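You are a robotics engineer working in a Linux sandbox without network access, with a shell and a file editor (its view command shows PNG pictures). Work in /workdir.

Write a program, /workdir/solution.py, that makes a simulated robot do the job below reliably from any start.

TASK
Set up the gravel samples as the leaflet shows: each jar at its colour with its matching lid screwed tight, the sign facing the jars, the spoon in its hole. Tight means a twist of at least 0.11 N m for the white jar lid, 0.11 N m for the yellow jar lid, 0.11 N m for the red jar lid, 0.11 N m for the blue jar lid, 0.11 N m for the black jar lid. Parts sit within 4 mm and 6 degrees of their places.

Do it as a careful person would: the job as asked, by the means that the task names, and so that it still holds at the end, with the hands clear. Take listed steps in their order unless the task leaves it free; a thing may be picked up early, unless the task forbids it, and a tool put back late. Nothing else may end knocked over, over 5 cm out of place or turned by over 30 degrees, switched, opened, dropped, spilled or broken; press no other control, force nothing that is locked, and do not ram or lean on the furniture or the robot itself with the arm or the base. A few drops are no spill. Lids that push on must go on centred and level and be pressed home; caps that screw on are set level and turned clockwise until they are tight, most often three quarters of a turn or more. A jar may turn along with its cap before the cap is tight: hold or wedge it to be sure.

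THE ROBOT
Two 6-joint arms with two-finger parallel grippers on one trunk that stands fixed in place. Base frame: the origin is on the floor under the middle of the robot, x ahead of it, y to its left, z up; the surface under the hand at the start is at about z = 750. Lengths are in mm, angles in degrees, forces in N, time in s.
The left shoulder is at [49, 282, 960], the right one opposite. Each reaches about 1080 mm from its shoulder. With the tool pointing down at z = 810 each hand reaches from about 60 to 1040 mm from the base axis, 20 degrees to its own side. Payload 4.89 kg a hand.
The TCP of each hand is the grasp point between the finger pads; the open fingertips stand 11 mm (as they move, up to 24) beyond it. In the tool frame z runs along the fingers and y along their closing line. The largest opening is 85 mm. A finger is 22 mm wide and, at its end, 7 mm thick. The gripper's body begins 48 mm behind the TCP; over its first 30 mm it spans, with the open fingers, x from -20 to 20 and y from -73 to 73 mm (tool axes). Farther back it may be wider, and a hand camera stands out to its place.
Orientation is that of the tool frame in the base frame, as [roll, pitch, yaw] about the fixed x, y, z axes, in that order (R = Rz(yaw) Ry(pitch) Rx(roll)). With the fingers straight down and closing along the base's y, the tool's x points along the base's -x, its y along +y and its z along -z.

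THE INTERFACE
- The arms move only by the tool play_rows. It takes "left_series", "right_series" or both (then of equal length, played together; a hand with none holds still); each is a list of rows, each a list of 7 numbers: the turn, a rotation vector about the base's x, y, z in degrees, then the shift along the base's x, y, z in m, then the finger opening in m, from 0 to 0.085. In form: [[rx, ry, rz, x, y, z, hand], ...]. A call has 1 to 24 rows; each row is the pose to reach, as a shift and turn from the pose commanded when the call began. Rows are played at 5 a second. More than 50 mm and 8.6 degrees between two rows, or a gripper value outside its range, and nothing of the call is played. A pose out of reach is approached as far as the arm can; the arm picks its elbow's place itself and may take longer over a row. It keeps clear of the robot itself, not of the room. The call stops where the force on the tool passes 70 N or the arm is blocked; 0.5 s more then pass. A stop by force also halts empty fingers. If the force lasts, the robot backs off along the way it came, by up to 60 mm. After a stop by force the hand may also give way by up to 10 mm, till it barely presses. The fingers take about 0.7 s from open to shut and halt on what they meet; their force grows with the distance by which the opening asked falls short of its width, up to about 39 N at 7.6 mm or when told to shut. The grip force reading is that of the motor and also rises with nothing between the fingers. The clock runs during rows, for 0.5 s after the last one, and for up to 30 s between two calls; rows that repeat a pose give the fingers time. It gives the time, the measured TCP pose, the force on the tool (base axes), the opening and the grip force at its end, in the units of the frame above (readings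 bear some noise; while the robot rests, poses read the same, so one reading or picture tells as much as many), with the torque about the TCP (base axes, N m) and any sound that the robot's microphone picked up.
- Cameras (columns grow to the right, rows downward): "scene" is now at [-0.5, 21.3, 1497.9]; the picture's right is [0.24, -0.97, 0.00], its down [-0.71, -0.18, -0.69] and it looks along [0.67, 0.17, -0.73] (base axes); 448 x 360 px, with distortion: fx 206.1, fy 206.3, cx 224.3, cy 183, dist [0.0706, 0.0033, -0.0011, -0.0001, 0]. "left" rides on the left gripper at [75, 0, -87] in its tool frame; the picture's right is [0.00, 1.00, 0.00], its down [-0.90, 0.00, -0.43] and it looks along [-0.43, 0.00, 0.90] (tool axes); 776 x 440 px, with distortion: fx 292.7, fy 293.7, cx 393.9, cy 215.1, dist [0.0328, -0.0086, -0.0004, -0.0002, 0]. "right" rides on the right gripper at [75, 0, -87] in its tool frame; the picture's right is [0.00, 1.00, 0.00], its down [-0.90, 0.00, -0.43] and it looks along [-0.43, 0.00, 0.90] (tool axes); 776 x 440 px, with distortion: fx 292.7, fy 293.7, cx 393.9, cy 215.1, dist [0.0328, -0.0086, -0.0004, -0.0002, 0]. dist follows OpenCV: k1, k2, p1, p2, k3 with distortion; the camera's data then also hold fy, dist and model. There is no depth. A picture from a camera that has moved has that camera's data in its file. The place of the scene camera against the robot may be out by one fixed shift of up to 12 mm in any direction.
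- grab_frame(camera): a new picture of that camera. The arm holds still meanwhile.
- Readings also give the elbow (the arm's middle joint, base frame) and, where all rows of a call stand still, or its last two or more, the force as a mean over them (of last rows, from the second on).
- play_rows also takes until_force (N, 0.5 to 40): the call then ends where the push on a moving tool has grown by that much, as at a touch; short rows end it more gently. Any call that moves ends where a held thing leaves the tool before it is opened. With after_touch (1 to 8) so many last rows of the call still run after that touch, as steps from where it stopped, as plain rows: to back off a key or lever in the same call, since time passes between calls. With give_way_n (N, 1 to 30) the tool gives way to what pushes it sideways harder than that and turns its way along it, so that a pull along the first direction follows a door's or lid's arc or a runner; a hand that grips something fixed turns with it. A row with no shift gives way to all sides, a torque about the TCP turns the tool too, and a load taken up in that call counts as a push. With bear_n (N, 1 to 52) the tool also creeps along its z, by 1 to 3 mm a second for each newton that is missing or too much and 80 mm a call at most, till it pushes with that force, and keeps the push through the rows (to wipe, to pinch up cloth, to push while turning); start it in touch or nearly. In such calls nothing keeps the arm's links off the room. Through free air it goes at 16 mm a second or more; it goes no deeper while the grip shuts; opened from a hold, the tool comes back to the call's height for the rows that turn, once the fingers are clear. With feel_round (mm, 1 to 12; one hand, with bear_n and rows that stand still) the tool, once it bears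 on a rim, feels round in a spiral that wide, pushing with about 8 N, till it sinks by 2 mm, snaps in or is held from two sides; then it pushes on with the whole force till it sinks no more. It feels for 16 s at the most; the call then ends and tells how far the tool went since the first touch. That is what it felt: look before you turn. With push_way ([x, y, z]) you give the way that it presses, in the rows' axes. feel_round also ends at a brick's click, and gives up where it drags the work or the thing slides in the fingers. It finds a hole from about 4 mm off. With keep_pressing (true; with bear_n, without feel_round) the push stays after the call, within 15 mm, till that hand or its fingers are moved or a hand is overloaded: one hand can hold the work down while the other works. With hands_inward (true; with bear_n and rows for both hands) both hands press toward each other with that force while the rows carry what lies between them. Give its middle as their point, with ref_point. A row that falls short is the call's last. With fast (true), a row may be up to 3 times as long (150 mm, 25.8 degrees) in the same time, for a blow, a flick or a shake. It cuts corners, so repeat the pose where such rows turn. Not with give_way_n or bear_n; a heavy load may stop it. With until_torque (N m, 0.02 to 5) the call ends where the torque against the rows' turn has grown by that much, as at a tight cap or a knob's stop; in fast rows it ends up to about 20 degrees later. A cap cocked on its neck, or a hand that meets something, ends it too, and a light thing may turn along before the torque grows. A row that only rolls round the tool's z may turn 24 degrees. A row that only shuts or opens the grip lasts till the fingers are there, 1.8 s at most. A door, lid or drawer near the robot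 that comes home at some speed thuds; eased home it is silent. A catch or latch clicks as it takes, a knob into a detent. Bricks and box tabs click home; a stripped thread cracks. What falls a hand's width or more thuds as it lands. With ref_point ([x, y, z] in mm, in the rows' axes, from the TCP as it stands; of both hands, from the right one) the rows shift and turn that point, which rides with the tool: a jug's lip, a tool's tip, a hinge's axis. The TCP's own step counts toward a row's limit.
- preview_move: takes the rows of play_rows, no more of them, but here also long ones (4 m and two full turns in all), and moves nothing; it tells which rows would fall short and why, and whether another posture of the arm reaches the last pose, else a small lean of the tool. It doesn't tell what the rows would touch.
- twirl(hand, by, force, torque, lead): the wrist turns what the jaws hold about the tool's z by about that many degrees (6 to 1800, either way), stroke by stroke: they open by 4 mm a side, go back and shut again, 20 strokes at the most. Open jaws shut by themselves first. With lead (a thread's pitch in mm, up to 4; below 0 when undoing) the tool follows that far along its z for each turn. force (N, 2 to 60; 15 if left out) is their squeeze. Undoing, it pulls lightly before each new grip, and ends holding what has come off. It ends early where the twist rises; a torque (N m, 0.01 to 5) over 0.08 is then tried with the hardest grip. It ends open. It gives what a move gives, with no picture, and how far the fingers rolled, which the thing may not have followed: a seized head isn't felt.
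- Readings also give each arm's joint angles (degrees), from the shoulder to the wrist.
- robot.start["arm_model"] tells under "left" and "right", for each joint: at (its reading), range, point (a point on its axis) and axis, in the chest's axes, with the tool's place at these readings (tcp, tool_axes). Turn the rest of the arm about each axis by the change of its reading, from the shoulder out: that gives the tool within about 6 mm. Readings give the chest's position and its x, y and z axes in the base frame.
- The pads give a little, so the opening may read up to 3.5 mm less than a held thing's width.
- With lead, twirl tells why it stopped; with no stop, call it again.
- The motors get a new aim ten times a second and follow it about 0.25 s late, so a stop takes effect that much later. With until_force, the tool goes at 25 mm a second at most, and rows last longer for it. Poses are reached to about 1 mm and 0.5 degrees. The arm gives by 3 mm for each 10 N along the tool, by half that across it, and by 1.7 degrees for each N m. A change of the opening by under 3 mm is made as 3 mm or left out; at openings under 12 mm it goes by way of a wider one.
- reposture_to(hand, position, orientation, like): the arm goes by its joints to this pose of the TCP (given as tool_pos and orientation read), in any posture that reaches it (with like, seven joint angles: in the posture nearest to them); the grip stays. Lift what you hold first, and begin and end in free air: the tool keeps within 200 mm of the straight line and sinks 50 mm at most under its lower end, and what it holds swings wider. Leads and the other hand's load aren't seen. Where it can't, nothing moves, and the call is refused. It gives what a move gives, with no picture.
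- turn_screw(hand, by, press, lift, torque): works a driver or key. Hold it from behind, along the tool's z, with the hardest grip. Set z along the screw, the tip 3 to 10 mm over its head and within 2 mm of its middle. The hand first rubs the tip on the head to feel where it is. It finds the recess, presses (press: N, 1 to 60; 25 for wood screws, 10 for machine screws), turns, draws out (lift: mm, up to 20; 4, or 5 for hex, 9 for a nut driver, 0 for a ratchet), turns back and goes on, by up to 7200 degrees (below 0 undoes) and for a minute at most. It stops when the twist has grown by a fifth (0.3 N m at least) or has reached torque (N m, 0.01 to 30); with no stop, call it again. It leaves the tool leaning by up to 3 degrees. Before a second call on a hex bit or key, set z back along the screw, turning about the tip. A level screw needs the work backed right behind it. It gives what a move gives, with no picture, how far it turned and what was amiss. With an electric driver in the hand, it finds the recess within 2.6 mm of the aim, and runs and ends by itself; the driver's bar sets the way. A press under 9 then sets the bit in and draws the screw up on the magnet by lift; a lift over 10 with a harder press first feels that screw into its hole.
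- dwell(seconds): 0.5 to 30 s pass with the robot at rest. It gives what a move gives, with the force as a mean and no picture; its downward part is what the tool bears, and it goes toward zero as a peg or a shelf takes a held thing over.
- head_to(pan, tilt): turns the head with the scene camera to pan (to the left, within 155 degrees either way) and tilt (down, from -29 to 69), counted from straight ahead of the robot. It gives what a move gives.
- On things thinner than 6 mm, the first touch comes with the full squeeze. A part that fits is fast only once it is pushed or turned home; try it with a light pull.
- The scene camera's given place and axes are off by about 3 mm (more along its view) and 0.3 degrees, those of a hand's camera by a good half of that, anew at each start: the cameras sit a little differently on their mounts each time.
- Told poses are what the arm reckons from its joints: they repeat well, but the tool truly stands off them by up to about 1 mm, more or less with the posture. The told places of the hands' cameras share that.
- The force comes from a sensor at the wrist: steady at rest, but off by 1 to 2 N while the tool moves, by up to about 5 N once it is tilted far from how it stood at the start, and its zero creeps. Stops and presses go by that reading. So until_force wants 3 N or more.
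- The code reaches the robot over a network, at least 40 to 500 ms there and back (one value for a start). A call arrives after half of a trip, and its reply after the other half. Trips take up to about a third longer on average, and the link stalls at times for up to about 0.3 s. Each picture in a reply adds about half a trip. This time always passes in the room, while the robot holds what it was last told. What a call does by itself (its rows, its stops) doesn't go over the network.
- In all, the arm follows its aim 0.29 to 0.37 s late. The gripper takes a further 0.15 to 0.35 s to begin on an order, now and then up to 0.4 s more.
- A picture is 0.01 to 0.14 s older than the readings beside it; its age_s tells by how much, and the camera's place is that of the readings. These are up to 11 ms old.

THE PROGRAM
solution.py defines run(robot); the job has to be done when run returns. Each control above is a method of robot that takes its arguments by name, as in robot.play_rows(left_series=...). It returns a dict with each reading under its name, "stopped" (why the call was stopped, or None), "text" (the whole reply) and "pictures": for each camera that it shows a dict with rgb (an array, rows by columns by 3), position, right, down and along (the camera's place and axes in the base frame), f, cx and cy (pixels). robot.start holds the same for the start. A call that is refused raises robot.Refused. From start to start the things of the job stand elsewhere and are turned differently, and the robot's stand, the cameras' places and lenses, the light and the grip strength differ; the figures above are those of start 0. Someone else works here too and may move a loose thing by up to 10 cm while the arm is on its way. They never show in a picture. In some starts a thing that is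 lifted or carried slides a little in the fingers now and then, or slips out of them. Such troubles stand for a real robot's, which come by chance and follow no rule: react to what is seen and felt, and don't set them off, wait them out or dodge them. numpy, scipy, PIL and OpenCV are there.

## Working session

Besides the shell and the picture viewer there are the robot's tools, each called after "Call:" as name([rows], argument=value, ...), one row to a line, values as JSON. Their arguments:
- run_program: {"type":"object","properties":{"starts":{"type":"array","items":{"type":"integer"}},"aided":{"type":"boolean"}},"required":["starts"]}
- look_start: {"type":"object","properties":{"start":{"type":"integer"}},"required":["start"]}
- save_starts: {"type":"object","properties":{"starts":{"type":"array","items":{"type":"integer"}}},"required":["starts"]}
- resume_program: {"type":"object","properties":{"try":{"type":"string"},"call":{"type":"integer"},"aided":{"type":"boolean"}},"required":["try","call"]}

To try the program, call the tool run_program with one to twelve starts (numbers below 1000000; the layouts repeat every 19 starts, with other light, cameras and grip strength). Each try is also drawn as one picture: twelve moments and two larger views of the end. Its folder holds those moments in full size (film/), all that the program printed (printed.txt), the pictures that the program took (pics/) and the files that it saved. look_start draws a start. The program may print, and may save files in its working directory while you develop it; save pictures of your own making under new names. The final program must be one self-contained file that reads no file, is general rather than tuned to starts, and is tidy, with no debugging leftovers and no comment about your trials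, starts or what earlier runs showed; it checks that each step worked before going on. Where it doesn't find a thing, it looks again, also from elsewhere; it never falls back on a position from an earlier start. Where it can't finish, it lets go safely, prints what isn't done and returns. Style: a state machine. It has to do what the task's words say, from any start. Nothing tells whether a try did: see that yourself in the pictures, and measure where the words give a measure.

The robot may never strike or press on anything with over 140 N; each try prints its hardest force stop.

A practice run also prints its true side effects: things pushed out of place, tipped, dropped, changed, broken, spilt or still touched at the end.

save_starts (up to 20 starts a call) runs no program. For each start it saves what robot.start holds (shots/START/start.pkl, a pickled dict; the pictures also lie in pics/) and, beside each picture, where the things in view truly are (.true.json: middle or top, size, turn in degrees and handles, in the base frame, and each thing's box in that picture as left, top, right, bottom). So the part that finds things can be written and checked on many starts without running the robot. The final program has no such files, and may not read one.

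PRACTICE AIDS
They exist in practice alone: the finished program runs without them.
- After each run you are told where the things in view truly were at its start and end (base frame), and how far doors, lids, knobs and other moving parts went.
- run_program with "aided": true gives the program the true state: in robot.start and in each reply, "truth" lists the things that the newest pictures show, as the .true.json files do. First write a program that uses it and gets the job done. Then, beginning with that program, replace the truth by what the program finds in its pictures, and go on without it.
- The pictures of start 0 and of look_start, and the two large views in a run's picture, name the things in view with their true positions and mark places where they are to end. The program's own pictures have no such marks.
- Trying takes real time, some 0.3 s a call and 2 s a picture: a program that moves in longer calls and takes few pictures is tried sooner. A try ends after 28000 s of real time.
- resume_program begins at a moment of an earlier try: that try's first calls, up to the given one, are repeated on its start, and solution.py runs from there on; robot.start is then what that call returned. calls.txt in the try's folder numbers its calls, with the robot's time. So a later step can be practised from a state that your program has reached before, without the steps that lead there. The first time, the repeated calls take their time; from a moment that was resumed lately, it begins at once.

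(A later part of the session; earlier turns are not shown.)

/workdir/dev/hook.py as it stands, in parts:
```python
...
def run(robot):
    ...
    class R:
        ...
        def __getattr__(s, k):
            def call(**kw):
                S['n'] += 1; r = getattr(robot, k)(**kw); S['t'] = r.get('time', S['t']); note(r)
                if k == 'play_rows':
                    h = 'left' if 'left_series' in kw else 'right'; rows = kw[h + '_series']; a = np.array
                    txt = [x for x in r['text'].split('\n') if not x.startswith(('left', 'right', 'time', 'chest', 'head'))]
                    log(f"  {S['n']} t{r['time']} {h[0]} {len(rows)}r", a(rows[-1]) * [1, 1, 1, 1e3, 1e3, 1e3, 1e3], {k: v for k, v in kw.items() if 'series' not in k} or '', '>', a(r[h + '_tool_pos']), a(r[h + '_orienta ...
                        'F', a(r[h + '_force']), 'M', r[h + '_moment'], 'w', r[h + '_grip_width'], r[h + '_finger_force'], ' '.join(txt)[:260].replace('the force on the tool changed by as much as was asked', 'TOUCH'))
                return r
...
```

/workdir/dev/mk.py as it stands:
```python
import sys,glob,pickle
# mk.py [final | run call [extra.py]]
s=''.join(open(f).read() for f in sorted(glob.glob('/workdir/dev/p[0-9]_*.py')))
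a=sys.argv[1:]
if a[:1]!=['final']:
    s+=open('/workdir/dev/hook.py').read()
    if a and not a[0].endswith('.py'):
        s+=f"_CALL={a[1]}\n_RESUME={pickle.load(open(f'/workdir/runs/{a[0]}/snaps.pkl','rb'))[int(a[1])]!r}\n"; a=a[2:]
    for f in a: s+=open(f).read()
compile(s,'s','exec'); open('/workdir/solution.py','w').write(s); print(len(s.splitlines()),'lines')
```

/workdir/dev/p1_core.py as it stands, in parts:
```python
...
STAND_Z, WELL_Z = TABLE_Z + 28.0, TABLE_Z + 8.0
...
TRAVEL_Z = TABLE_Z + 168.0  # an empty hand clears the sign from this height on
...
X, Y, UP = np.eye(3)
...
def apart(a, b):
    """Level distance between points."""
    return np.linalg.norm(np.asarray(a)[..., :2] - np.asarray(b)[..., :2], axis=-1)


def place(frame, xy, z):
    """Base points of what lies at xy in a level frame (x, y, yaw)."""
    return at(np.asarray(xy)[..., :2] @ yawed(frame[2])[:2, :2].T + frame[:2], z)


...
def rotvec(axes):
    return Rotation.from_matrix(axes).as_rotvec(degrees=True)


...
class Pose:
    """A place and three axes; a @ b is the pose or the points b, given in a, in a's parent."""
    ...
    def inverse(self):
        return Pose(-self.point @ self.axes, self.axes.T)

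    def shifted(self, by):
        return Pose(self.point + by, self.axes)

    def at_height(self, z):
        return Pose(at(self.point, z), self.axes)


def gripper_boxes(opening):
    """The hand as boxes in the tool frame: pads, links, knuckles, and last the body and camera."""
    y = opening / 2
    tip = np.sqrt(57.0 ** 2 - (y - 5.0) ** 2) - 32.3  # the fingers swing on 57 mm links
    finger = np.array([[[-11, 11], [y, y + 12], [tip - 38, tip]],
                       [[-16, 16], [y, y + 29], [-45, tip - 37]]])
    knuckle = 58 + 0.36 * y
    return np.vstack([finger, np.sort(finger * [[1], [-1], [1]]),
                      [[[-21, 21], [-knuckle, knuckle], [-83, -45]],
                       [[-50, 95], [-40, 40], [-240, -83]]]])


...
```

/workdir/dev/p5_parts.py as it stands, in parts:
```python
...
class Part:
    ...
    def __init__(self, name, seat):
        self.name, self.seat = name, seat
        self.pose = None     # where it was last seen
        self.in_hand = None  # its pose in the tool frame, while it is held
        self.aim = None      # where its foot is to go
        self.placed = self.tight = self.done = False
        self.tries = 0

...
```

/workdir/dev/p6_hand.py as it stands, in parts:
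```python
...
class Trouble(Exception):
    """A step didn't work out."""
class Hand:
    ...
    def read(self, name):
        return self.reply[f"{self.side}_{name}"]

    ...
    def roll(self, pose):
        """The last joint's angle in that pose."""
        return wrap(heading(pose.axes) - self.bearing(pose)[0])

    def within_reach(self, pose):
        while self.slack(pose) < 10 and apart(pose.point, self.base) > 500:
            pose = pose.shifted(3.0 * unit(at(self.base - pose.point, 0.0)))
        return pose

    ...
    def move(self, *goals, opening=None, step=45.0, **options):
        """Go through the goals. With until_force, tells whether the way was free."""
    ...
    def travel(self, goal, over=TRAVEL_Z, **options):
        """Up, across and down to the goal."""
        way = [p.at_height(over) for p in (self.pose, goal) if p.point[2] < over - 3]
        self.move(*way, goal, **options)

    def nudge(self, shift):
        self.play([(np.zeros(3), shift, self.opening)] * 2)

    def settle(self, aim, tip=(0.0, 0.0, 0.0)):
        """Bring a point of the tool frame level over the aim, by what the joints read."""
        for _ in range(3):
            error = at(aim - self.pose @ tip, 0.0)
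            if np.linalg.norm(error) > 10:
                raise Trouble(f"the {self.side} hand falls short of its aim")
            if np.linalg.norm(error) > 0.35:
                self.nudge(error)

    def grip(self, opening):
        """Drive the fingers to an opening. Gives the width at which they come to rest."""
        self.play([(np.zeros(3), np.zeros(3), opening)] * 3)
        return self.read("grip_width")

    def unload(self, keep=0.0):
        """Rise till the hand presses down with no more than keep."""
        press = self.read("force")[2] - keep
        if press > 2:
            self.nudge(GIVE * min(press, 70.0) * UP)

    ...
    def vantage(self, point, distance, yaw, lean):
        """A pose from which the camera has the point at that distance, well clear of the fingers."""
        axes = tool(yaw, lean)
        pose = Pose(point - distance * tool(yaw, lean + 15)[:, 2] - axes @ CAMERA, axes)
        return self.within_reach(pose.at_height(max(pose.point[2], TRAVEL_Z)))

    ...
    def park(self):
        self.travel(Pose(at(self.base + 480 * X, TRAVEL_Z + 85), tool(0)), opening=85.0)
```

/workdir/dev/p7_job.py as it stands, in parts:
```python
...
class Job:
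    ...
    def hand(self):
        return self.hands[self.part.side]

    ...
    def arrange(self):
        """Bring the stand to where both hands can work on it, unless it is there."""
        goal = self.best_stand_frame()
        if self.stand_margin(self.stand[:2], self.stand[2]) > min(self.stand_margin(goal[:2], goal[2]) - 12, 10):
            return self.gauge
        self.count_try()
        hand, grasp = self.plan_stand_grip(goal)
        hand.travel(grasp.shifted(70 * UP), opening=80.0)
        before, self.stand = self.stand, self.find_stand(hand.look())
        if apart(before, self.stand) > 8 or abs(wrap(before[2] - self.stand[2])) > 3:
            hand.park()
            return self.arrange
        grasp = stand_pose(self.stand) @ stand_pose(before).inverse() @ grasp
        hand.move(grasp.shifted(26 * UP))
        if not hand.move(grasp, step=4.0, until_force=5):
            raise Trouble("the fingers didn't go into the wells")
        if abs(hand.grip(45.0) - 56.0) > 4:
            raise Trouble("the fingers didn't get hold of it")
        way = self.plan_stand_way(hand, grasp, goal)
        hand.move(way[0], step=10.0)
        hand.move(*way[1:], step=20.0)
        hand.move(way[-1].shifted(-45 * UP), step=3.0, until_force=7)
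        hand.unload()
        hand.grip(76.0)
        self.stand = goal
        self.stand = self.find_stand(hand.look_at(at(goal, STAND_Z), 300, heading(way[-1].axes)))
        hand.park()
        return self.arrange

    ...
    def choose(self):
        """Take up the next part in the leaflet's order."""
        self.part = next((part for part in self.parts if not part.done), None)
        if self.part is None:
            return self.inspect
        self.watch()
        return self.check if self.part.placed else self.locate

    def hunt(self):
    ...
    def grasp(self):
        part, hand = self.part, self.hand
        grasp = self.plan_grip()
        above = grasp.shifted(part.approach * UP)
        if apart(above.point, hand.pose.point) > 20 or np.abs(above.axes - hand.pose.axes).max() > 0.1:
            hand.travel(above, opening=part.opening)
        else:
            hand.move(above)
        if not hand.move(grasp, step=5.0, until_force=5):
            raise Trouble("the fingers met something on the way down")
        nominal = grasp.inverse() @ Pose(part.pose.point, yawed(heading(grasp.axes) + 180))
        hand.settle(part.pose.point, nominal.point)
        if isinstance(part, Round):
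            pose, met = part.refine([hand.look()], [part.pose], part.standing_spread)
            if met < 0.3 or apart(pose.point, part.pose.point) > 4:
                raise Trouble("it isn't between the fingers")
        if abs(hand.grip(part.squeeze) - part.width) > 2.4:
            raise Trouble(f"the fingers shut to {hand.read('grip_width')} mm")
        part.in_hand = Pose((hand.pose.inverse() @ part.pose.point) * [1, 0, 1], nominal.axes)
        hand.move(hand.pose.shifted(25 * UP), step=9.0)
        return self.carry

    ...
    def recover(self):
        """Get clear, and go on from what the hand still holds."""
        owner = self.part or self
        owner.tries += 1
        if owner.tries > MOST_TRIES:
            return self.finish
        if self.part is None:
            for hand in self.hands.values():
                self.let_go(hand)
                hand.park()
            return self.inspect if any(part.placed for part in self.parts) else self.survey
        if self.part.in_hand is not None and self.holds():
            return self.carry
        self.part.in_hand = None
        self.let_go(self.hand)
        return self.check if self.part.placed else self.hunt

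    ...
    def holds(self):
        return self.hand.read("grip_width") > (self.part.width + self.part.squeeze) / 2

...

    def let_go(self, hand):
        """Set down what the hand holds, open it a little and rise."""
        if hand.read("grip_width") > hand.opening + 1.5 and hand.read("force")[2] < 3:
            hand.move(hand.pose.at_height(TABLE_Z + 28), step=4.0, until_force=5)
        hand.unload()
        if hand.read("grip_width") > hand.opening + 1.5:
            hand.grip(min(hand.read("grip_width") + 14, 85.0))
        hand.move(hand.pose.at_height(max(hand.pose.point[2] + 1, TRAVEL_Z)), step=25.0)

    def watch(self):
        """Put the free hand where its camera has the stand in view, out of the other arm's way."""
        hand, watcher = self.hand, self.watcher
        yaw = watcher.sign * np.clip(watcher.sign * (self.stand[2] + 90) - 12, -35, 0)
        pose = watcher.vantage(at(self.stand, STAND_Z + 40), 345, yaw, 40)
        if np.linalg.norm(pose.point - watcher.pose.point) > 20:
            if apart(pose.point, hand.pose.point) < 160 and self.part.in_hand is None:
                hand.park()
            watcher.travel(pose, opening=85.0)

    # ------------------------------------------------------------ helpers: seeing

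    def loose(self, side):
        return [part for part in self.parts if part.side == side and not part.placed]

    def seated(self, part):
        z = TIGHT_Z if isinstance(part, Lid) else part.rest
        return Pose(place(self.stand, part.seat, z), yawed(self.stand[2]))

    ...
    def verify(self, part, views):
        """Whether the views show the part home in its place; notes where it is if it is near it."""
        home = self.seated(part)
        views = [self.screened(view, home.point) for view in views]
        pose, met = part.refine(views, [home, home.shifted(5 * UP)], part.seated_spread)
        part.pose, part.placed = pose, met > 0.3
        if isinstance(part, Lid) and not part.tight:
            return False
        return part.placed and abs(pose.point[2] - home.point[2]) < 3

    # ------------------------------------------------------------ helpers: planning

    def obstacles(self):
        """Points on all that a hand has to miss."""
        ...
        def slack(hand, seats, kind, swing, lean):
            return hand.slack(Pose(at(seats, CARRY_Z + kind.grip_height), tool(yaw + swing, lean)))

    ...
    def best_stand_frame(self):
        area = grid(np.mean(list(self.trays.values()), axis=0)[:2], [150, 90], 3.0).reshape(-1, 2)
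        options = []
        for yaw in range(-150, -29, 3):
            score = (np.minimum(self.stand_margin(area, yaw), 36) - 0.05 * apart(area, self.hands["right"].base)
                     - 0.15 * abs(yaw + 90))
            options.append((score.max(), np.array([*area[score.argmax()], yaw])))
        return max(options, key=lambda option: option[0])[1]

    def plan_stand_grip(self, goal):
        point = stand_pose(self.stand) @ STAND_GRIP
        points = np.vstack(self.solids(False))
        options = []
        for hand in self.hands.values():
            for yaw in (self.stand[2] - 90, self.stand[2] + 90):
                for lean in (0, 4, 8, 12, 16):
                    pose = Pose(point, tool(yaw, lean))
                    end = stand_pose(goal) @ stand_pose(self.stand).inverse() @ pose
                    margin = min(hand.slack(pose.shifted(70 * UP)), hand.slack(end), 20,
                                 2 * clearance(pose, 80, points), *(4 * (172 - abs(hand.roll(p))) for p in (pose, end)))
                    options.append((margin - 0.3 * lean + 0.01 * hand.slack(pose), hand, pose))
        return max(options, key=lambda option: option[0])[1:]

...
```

Call:
resume_program(try="011_start0", call=55)

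```text
start 0: the program ran to its end; ended at 174 s after 38 calls; force stops 0; side effects: sample black is still touched; picture: runs/012_start0/film.png
truly, at the start (base frame, mm): wooden sample stand middle [695.0, 45.0, 764.0], turned -4.0 degrees; white gravel jar middle [728.0, 270.0, 789.0], turned -85.0 degrees; yellow gravel jar middle [592.0, 394.0, 789.0], turned -85.0 degrees; red gravel jar middle [660.0, 332.0, 789.0], turned -85.0 degrees; blue gravel jar middle [605.0, 258.0, 789.0], turned -85.0 degrees; black gravel jar middle [715.0, 405.0, 789.0], turned -85.0 degrees; gravel sign middle [751.0, -150.0, 816.0], turned -90.0 degrees; green sample spoon middle [745.0, -252.0, 806.0], turned -90.0 degrees; white jar lid middle [602.0, -170.0, 761.0], turned -90.0 degrees; yellow jar lid middle [602.0, -238.0, 761.0], turned -90.0 degrees; red jar lid middle [670.0, -205.0, 761.0], turned -90.0 degrees; blue jar lid middle [670.0, -130.0, 761.0], turned -90.0 degrees; black jar lid middle [602.0, -102.0, 761.0], turned -90.0 degrees; lid tray middle [670.0, -170.0, 760.0], turned -90.0 degrees; tare key middle [844.0, -315.0, 777.0], slid to -0.0 (shut 0.0, open 2.0); on/off key middle [853.0, -287.0, 777.0], slid to -0.0 (shut 0.0, open 2.0)
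truly, at the end (base frame, mm): wooden sample stand middle [638.0, 78.0, 764.0], turned -129.0 degrees; white gravel jar middle [728.0, 270.0, 789.0], turned -85.0 degrees; yellow gravel jar middle [592.0, 394.0, 789.0], turned -85.0 degrees; red gravel jar middle [660.0, 332.0, 789.0], turned -85.0 degrees; blue gravel jar middle [605.0, 258.0, 789.0], turned -85.0 degrees; black gravel jar middle [588.0, 50.0, 857.0], turned -124.0 degrees; gravel sign middle [751.0, -150.0, 816.0], turned -90.0 degrees; green sample spoon middle [745.0, -252.0, 806.0], turned -90.0 degrees; white jar lid middle [602.0, -170.0, 761.0], turned -90.0 degrees; yellow jar lid middle [602.0, -238.0, 761.0], turned -90.0 degrees; red jar lid middle [670.0, -205.0, 761.0], turned -90.0 degrees; blue jar lid middle [670.0, -130.0, 761.0], turned -90.0 degrees; black jar lid middle [602.0, -102.0, 761.0], turned -90.0 degrees; lid tray middle [670.0, -170.0, 760.0], turned -90.0 degrees; jar tray middle [660.0, 332.0, 756.0], turned -85.0 degrees; gravel sample leaflet middle [960.0, 205.0, 883.0], turned -90.0 degrees
truly, parts that move: tare key slides from 0 (shut) to 2 (open) mm: -0 at the start, -0 to -0 on the way, -0 at the end; on/off key slides from 0 (shut) to 2 (open) mm: -0 at the start, -0 to -0 on the way, -0 at the end
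left hand would fall short: row 1 (row 1: the arm would meet the other arm; short by 45.0 mm and 0.0 degrees; no clear posture reaches the last pose from here; it does with the tool turned by [8.0, 12.0, 0.0] degrees about the base axes) ['stopped', 'text', 'left hand would fall short', 'pictures']
['left hand out of reach, approached as far as the arm can: row 1 (row 1: the arm would meet the other arm; short by 11.0 mm and 0.0 degrees)']
1 [-0.2  0.8 -0.6]; 1 [-0.4  1.2  0.9]; -1 [ 0.5 -1.1 -0.2]; -1 [ 0.1 -1.  -0.9]; 0.5 [0.  0.1 0.1]; 0.5 [-0.5  1.   0.8]; -0.5 [0. 0. 0.]; -0.5 [ 0.3 -1.  -0.5]; 0.2 [0.  0.  0.1]; 0.2 [0. 0. 0.]; -0.2 [0. 0. 0.]; -0.2 [0. 0. 0.]; 0.1 [0. 0. 0.]; -0.1 [0. 0. 0.]; 2 [-0.2  2.1  0.3]; -2 [ 0.5 -1.9 -0.3]; 
1 [0.8 0.  0.5]; 1 [ 0.9  0.4 -0.6]; -1 [-0.9 -0.3  0.5]; -1 [-1.2 -0.3 -0.3]; 0.5 [0. 0. 0.]; 0.5 [1.  0.2 0.3]; -0.5 [-0.1  0.   0.1]; -0.5 [-0.5 -0.3 -0.2]; 0.2 [ 0.   0.  -0.1]; 0.2 [0. 0. 0.]; -0.2 [0. 0. 0.]; -0.2 [0.  0.  0.1]; 
-3 [-0.2  0.1 -3. ]; -3 [-0.1  0.  -3.2]; -5 [ 0.   0.  -4.9]; -10 [ 0.2 -0.1 -9.7]; 10 [ 0.2 -0.1 10. ]; -3 [ 0.1  0.1 -2.9]; -10 [ -0.2   0.  -10.7]; t 174.3 calls 93 cpu 0
```

```bash
cd /workdir; cat > dev/ed.py <<'E'
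class F:
    def __init__(s,n):
        import glob; s.f=glob.glob(f'/workdir/dev/{n}*.py')[0]; s.s=open(s.f).read()
    def rep(s,a,b,n=1):
        assert s.s.count(a)==n,(s.s.count(a),a); s.s=s.s.replace(a,b); open(s.f,'w').write(s.s)
    def cut(s,a,b,new):
        assert s.s.count(a)==1,(s.s.count(a),a); i=s.s.index(a); k=s.s.index(b,i+1) if b else len(s.s); s.s=s.s[:i]+new+s.s[k:]; open(s.f,'w').write(s.s)
E
python3 - <<'E'
exec(open('/workdir/dev/ed.py').read())
f=F('p6')
f.rep('''                return False
        return True
''','''                return False
        miss = self.pose.inverse() @ path[-1]
        if np.linalg.norm(miss.point) > 6 or np.linalg.norm(rotvec(miss.axes)) > 3:
            raise Trouble(f"the {self.side} hand falls short of its aim")
        return True
''')
f.cut('            if np.linalg.norm(error) > 10','    def grip','''            if np.linalg.norm(error) > 0.5:
                self.nudge(0.8 * error)

''')
f=F('p7')
f.cut('    def let_go','    # ------------------------------------------------------------ helpers: seeing','''    def let_go(self, hand):
        """Set down what the hand holds, open it a little and rise."""
        if hand.read("grip_width") > hand.opening + 1.5:
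            if self.part and self.part.in_hand:
                back = self.part.taken_at
                hand.travel(back.shifted(25 * UP), over=back.point[2] + 140, step=30.0)
                hand.move(back.shifted(-8 * UP), step=3.0, until_force=5)
                self.part.in_hand = None
            elif not self.part:
                hand.move(hand.pose.at_height(STAND_Z - 10), step=3.0, until_force=7)
            hand.unload()
            hand.grip(min(hand.read("grip_width") + 14, 85.0))
        hand.move(hand.pose.at_height(max(hand.pose.point[2] + 1, TRAVEL_Z)), step=25.0)

    def watch(self):
        """Put the free hand where its camera has the part's place in view, out of the other's way."""
        part, watcher = self.part, self.watcher
        yaw = watcher.sign * np.clip(watcher.sign * (self.stand[2] + 90) - 12, -60, 0)
        pose = watcher.vantage(place(self.stand, part.seat, STAND_Z + 40), 365 + 15 * part.tries, yaw, 40)
        if np.linalg.norm(pose.point - watcher.pose.point) > 12:
            if apart(pose.point, self.hand.pose.point) < 150 and part.in_hand is None:
                self.hand.park()
            watcher.travel(pose, opening=85.0)

''')
f.rep("        part.in_hand = Pose((hand.pose.inverse()","        part.taken_at = hand.pose\n        part.in_hand = Pose((hand.pose.inverse()")
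f.rep('''        if self.part.in_hand is not None and self.holds():
''','''        self.watch()
        if self.part.in_hand is not None and self.holds():
''')
f.rep("- 0.15 * abs(yaw + 90))","- 0.4 * abs(yaw + 90))")
f.rep("options.append((margin - 0.3 * lean + 0.01 * hand.slack(pose), hand, pose))","options.append((margin - 0.3 * lean - 0.005 * abs(hand.roll(end) - hand.roll(pose)), hand, pose))")
f.rep("hand.travel(grasp.shifted(70 * UP), opening=80.0)\n","hand.travel(hand.within_reach(grasp.at_height(TRAVEL_Z + 20)), opening=80.0)\n")
f.rep("        hand.move(grasp.shifted(26 * UP))\n","        hand.move(grasp.shifted(70 * UP), grasp.shifted(26 * UP))\n")
f=F('p5')
f.rep("        self.aim = None ","        self.taken_at = None  # the tool's pose when it was gripped\n        self.aim = None ")
f=F('p6')
f.rep("way = [p.at_height(over) for p in","way = [self.within_reach(p.at_height(over), 2) for p in")
f.rep('''    def within_reach(self, pose):
        while self.slack(pose) < 10''','''    def within_reach(self, pose, slack=10):
        while self.slack(pose) < slack''')
f=F('hook')
f.rep("if not x.startswith(('left', 'right', 'time', 'chest', 'head'))","if not x.startswith(('left_', 'right_', 'time', 'chest', 'head'))")
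E
python3 dev/mk.py
```

```text
1374 lines
```

Call:
run_program(starts=[0,4], aided=true)

```text
start 0: the program ran to its end; ended at 726 s after 367 calls; force stops 0; side effects: none; picture: runs/013_start0/film.png
truly, at the start (base frame, mm): wooden sample stand middle [695.0, 45.0, 764.0], turned -4.0 degrees; white gravel jar middle [728.0, 270.0, 789.0], turned -85.0 degrees; yellow gravel jar middle [592.0, 394.0, 789.0], turned -85.0 degrees; red gravel jar middle [660.0, 332.0, 789.0], turned -85.0 degrees; blue gravel jar middle [605.0, 258.0, 789.0], turned -85.0 degrees; black gravel jar middle [715.0, 405.0, 789.0], turned -85.0 degrees; gravel sign middle [751.0, -150.0, 816.0], turned -90.0 degrees; green sample spoon middle [745.0, -252.0, 806.0], turned -90.0 degrees; white jar lid middle [602.0, -170.0, 761.0], turned -90.0 degrees; yellow jar lid middle [602.0, -238.0, 761.0], turned -90.0 degrees; red jar lid middle [670.0, -205.0, 761.0], turned -90.0 degrees; blue jar lid middle [670.0, -130.0, 761.0], turned -90.0 degrees; black jar lid middle [602.0, -102.0, 761.0], turned -90.0 degrees; lid tray middle [670.0, -170.0, 760.0], turned -90.0 degrees; tare key middle [844.0, -315.0, 777.0], slid to -0.0 (shut 0.0, open 2.0); on/off key middle [853.0, -287.0, 777.0], slid to -0.0 (shut 0.0, open 2.0)
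truly, at the end (base frame, mm): wooden sample stand middle [670.0, 80.0, 764.0], turned -87.0 degrees; white gravel jar middle [661.0, 177.0, 793.0], turned 121.0 degrees; yellow gravel jar middle [662.0, 127.0, 793.0], turned -45.0 degrees; red gravel jar middle [665.0, 80.0, 793.0], turned -87.0 degrees; blue gravel jar middle [667.0, 31.0, 793.0], turned -90.0 degrees; black gravel jar middle [669.0, -17.0, 793.0], turned -94.0 degrees; gravel sign middle [751.0, -150.0, 816.0], turned -90.0 degrees; green sample spoon middle [745.0, -252.0, 806.0], turned -90.0 degrees; white jar lid middle [661.0, 177.0, 825.0], turned 40.0 degrees; yellow jar lid middle [662.0, 127.0, 825.0], turned -116.0 degrees; red jar lid middle [670.0, -205.0, 761.0], turned -90.0 degrees; blue jar lid middle [670.0, -130.0, 761.0], turned -90.0 degrees; black jar lid middle [602.0, -102.0, 761.0], turned -90.0 degrees; jar tray middle [660.0, 332.0, 756.0], turned -85.0 degrees; lid tray middle [670.0, -170.0, 760.0], turned -90.0 degrees; tare key middle [844.0, -315.0, 777.0], slid to -0.0 (shut 0.0, open 2.0)
truly, parts that move: tare key slides from 0 (shut) to 2 (open) mm: -0 at the start, -0 to -0 on the way, -0 at the end; on/off key slides from 0 (shut) to 2 (open) mm: -0 at the start, -0 to -0 on the way, -0 at the end
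carry (yellow jar): the left hand was stopped: stopped in row 5 (left hand): the held thing left the tool; the commanded pose is now the measured one
screw (white lid): the fingers slid off it
screw (yellow lid): the fingers slid off it
screw (yellow lid): the fingers slid off it
recover (yellow lid): the right hand falls short of its aim
screw (yellow lid): the fingers slid off it
recover (yellow lid): the right hand falls short of its aim
check (yellow lid): too many tries
Not done: yellow lid, red lid, blue lid, black lid, sign, spoon
t 725.7 calls 367 cpu 27

start 4: the program ran to its end; ended at 1054 s after 543 calls; force stops 0; side effects: none; picture: runs/013_start4/film.png
truly, at the start (base frame, mm): wooden sample stand middle [887.0, 109.0, 764.0], turned 120.0 degrees; white gravel jar middle [969.0, 341.0, 789.0], turned -95.0 degrees; yellow gravel jar middle [857.0, 487.0, 789.0], turned -95.0 degrees; red gravel jar middle [913.0, 414.0, 789.0], turned -95.0 degrees; blue gravel jar middle [845.0, 352.0, 789.0], turned -95.0 degrees; black gravel jar middle [981.0, 476.0, 789.0], turned -95.0 degrees; gravel sign middle [946.0, -135.0, 816.0], turned -89.0 degrees; green sample spoon middle [941.0, -238.0, 806.0], turned -89.0 degrees; white jar lid middle [797.0, -157.0, 761.0], turned -89.0 degrees; yellow jar lid middle [798.0, -225.0, 761.0], turned -89.0 degrees; red jar lid middle [866.0, -191.0, 761.0], turned -89.0 degrees; blue jar lid middle [865.0, -116.0, 761.0], turned -89.0 degrees; black jar lid middle [796.0, -89.0, 761.0], turned -89.0 degrees; lid tray middle [865.0, -156.0, 760.0], turned -89.0 degrees; jar tray middle [913.0, 414.0, 756.0], turned -95.0 degrees
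truly, at the end (base frame, mm): wooden sample stand middle [766.0, 92.0, 764.0], turned -90.0 degrees; white gravel jar middle [761.0, 188.0, 793.0], turned -150.0 degrees; yellow gravel jar middle [760.0, 140.0, 793.0], turned -113.0 degrees; red gravel jar middle [761.0, 92.0, 793.0], turned 172.0 degrees; blue gravel jar middle [761.0, 45.0, 793.0], turned -36.0 degrees; black gravel jar middle [761.0, -5.0, 793.0], turned 76.0 degrees; gravel sign middle [797.0, 93.0, 821.0], turned -90.0 degrees; green sample spoon middle [798.0, -16.0, 810.0], turned -91.0 degrees; white jar lid middle [761.0, 188.0, 825.0], turned 155.0 degrees; yellow jar lid middle [760.0, 140.0, 825.0], turned 153.0 degrees; red jar lid middle [761.0, 92.0, 825.0], turned 94.0 degrees; blue jar lid middle [761.0, 45.0, 825.0], turned -116.0 degrees; black jar lid middle [761.0, -5.0, 825.0], turned 36.0 degrees; jar tray middle [913.0, 414.0, 756.0], turned -95.0 degrees
truly, parts that move: on/off key slides from 0 (shut) to 2 (open) mm: -0 at the start, -0 to -0 on the way, -0 at the end; tare key slides from 0 (shut) to 2 (open) mm: -0 at the start, -0 to -0 on the way, -0 at the end
arrange (stand): the fingers didn't get hold of it
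grasp (white jar): it isn't between the fingers
screw (white lid): the fingers slid off it
release (yellow lid): the right hand falls short of its aim
release (red lid): the right hand falls short of its aim
screw (black lid): the fingers slid off it
All parts are in place.
t 1053.5 calls 543 cpu 50
```

```bash
cd /workdir; ls; ls dev runs; wc -l dev/p*.py; cat dev/lg.sh
```

```text
dev
pics
runs
shots
solution.py
start0
tab.py
dev:
arm0.py
base.py
cal.pkl
e1.py
e2.py
e3.py
e4.py
e5.py
ed.py
hook.py
lg.sh
mk.py
ol.py
old
p1_core.py
p2_view.py
p3_stand.py
p4_things.py
p5_parts.py
p6_hand.py
p7_job.py
pr.sh
reach.py
show.py
t1.py
t2.py
t3.py
t4.py
t5.py
vis0.py
x1.py

runs:
002_start1
003_start0
004_start0
005_start0
006_start0
007_start0
008_start0
009_start1
009_start11
009_start12
009_start3
009_start4
009_start8
010_start0
010_start3
011_start0
012_start0
013_start0
013_start4
  150 dev/p1_core.py
  133 dev/p2_view.py
   95 dev/p3_stand.py
   87 dev/p4_things.py
  151 dev/p5_parts.py
  139 dev/p6_hand.py
  542 dev/p7_job.py
 1297 total
#!/bin/bash
# lg.sh run from-regex lines [width]
cd /workdir; awk -v pat="$2" '$0~pat{f=1} f' runs/$1/log.txt | head -${3:-40} | sed -E 's/ +/ /g; s/\[ /[/g; s/ \]/]/g; s/\.0?([], ])/\1/g; s/stopped: //; s/until_//g' | tr -d "'" | cut -c1-${4:-190}
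```

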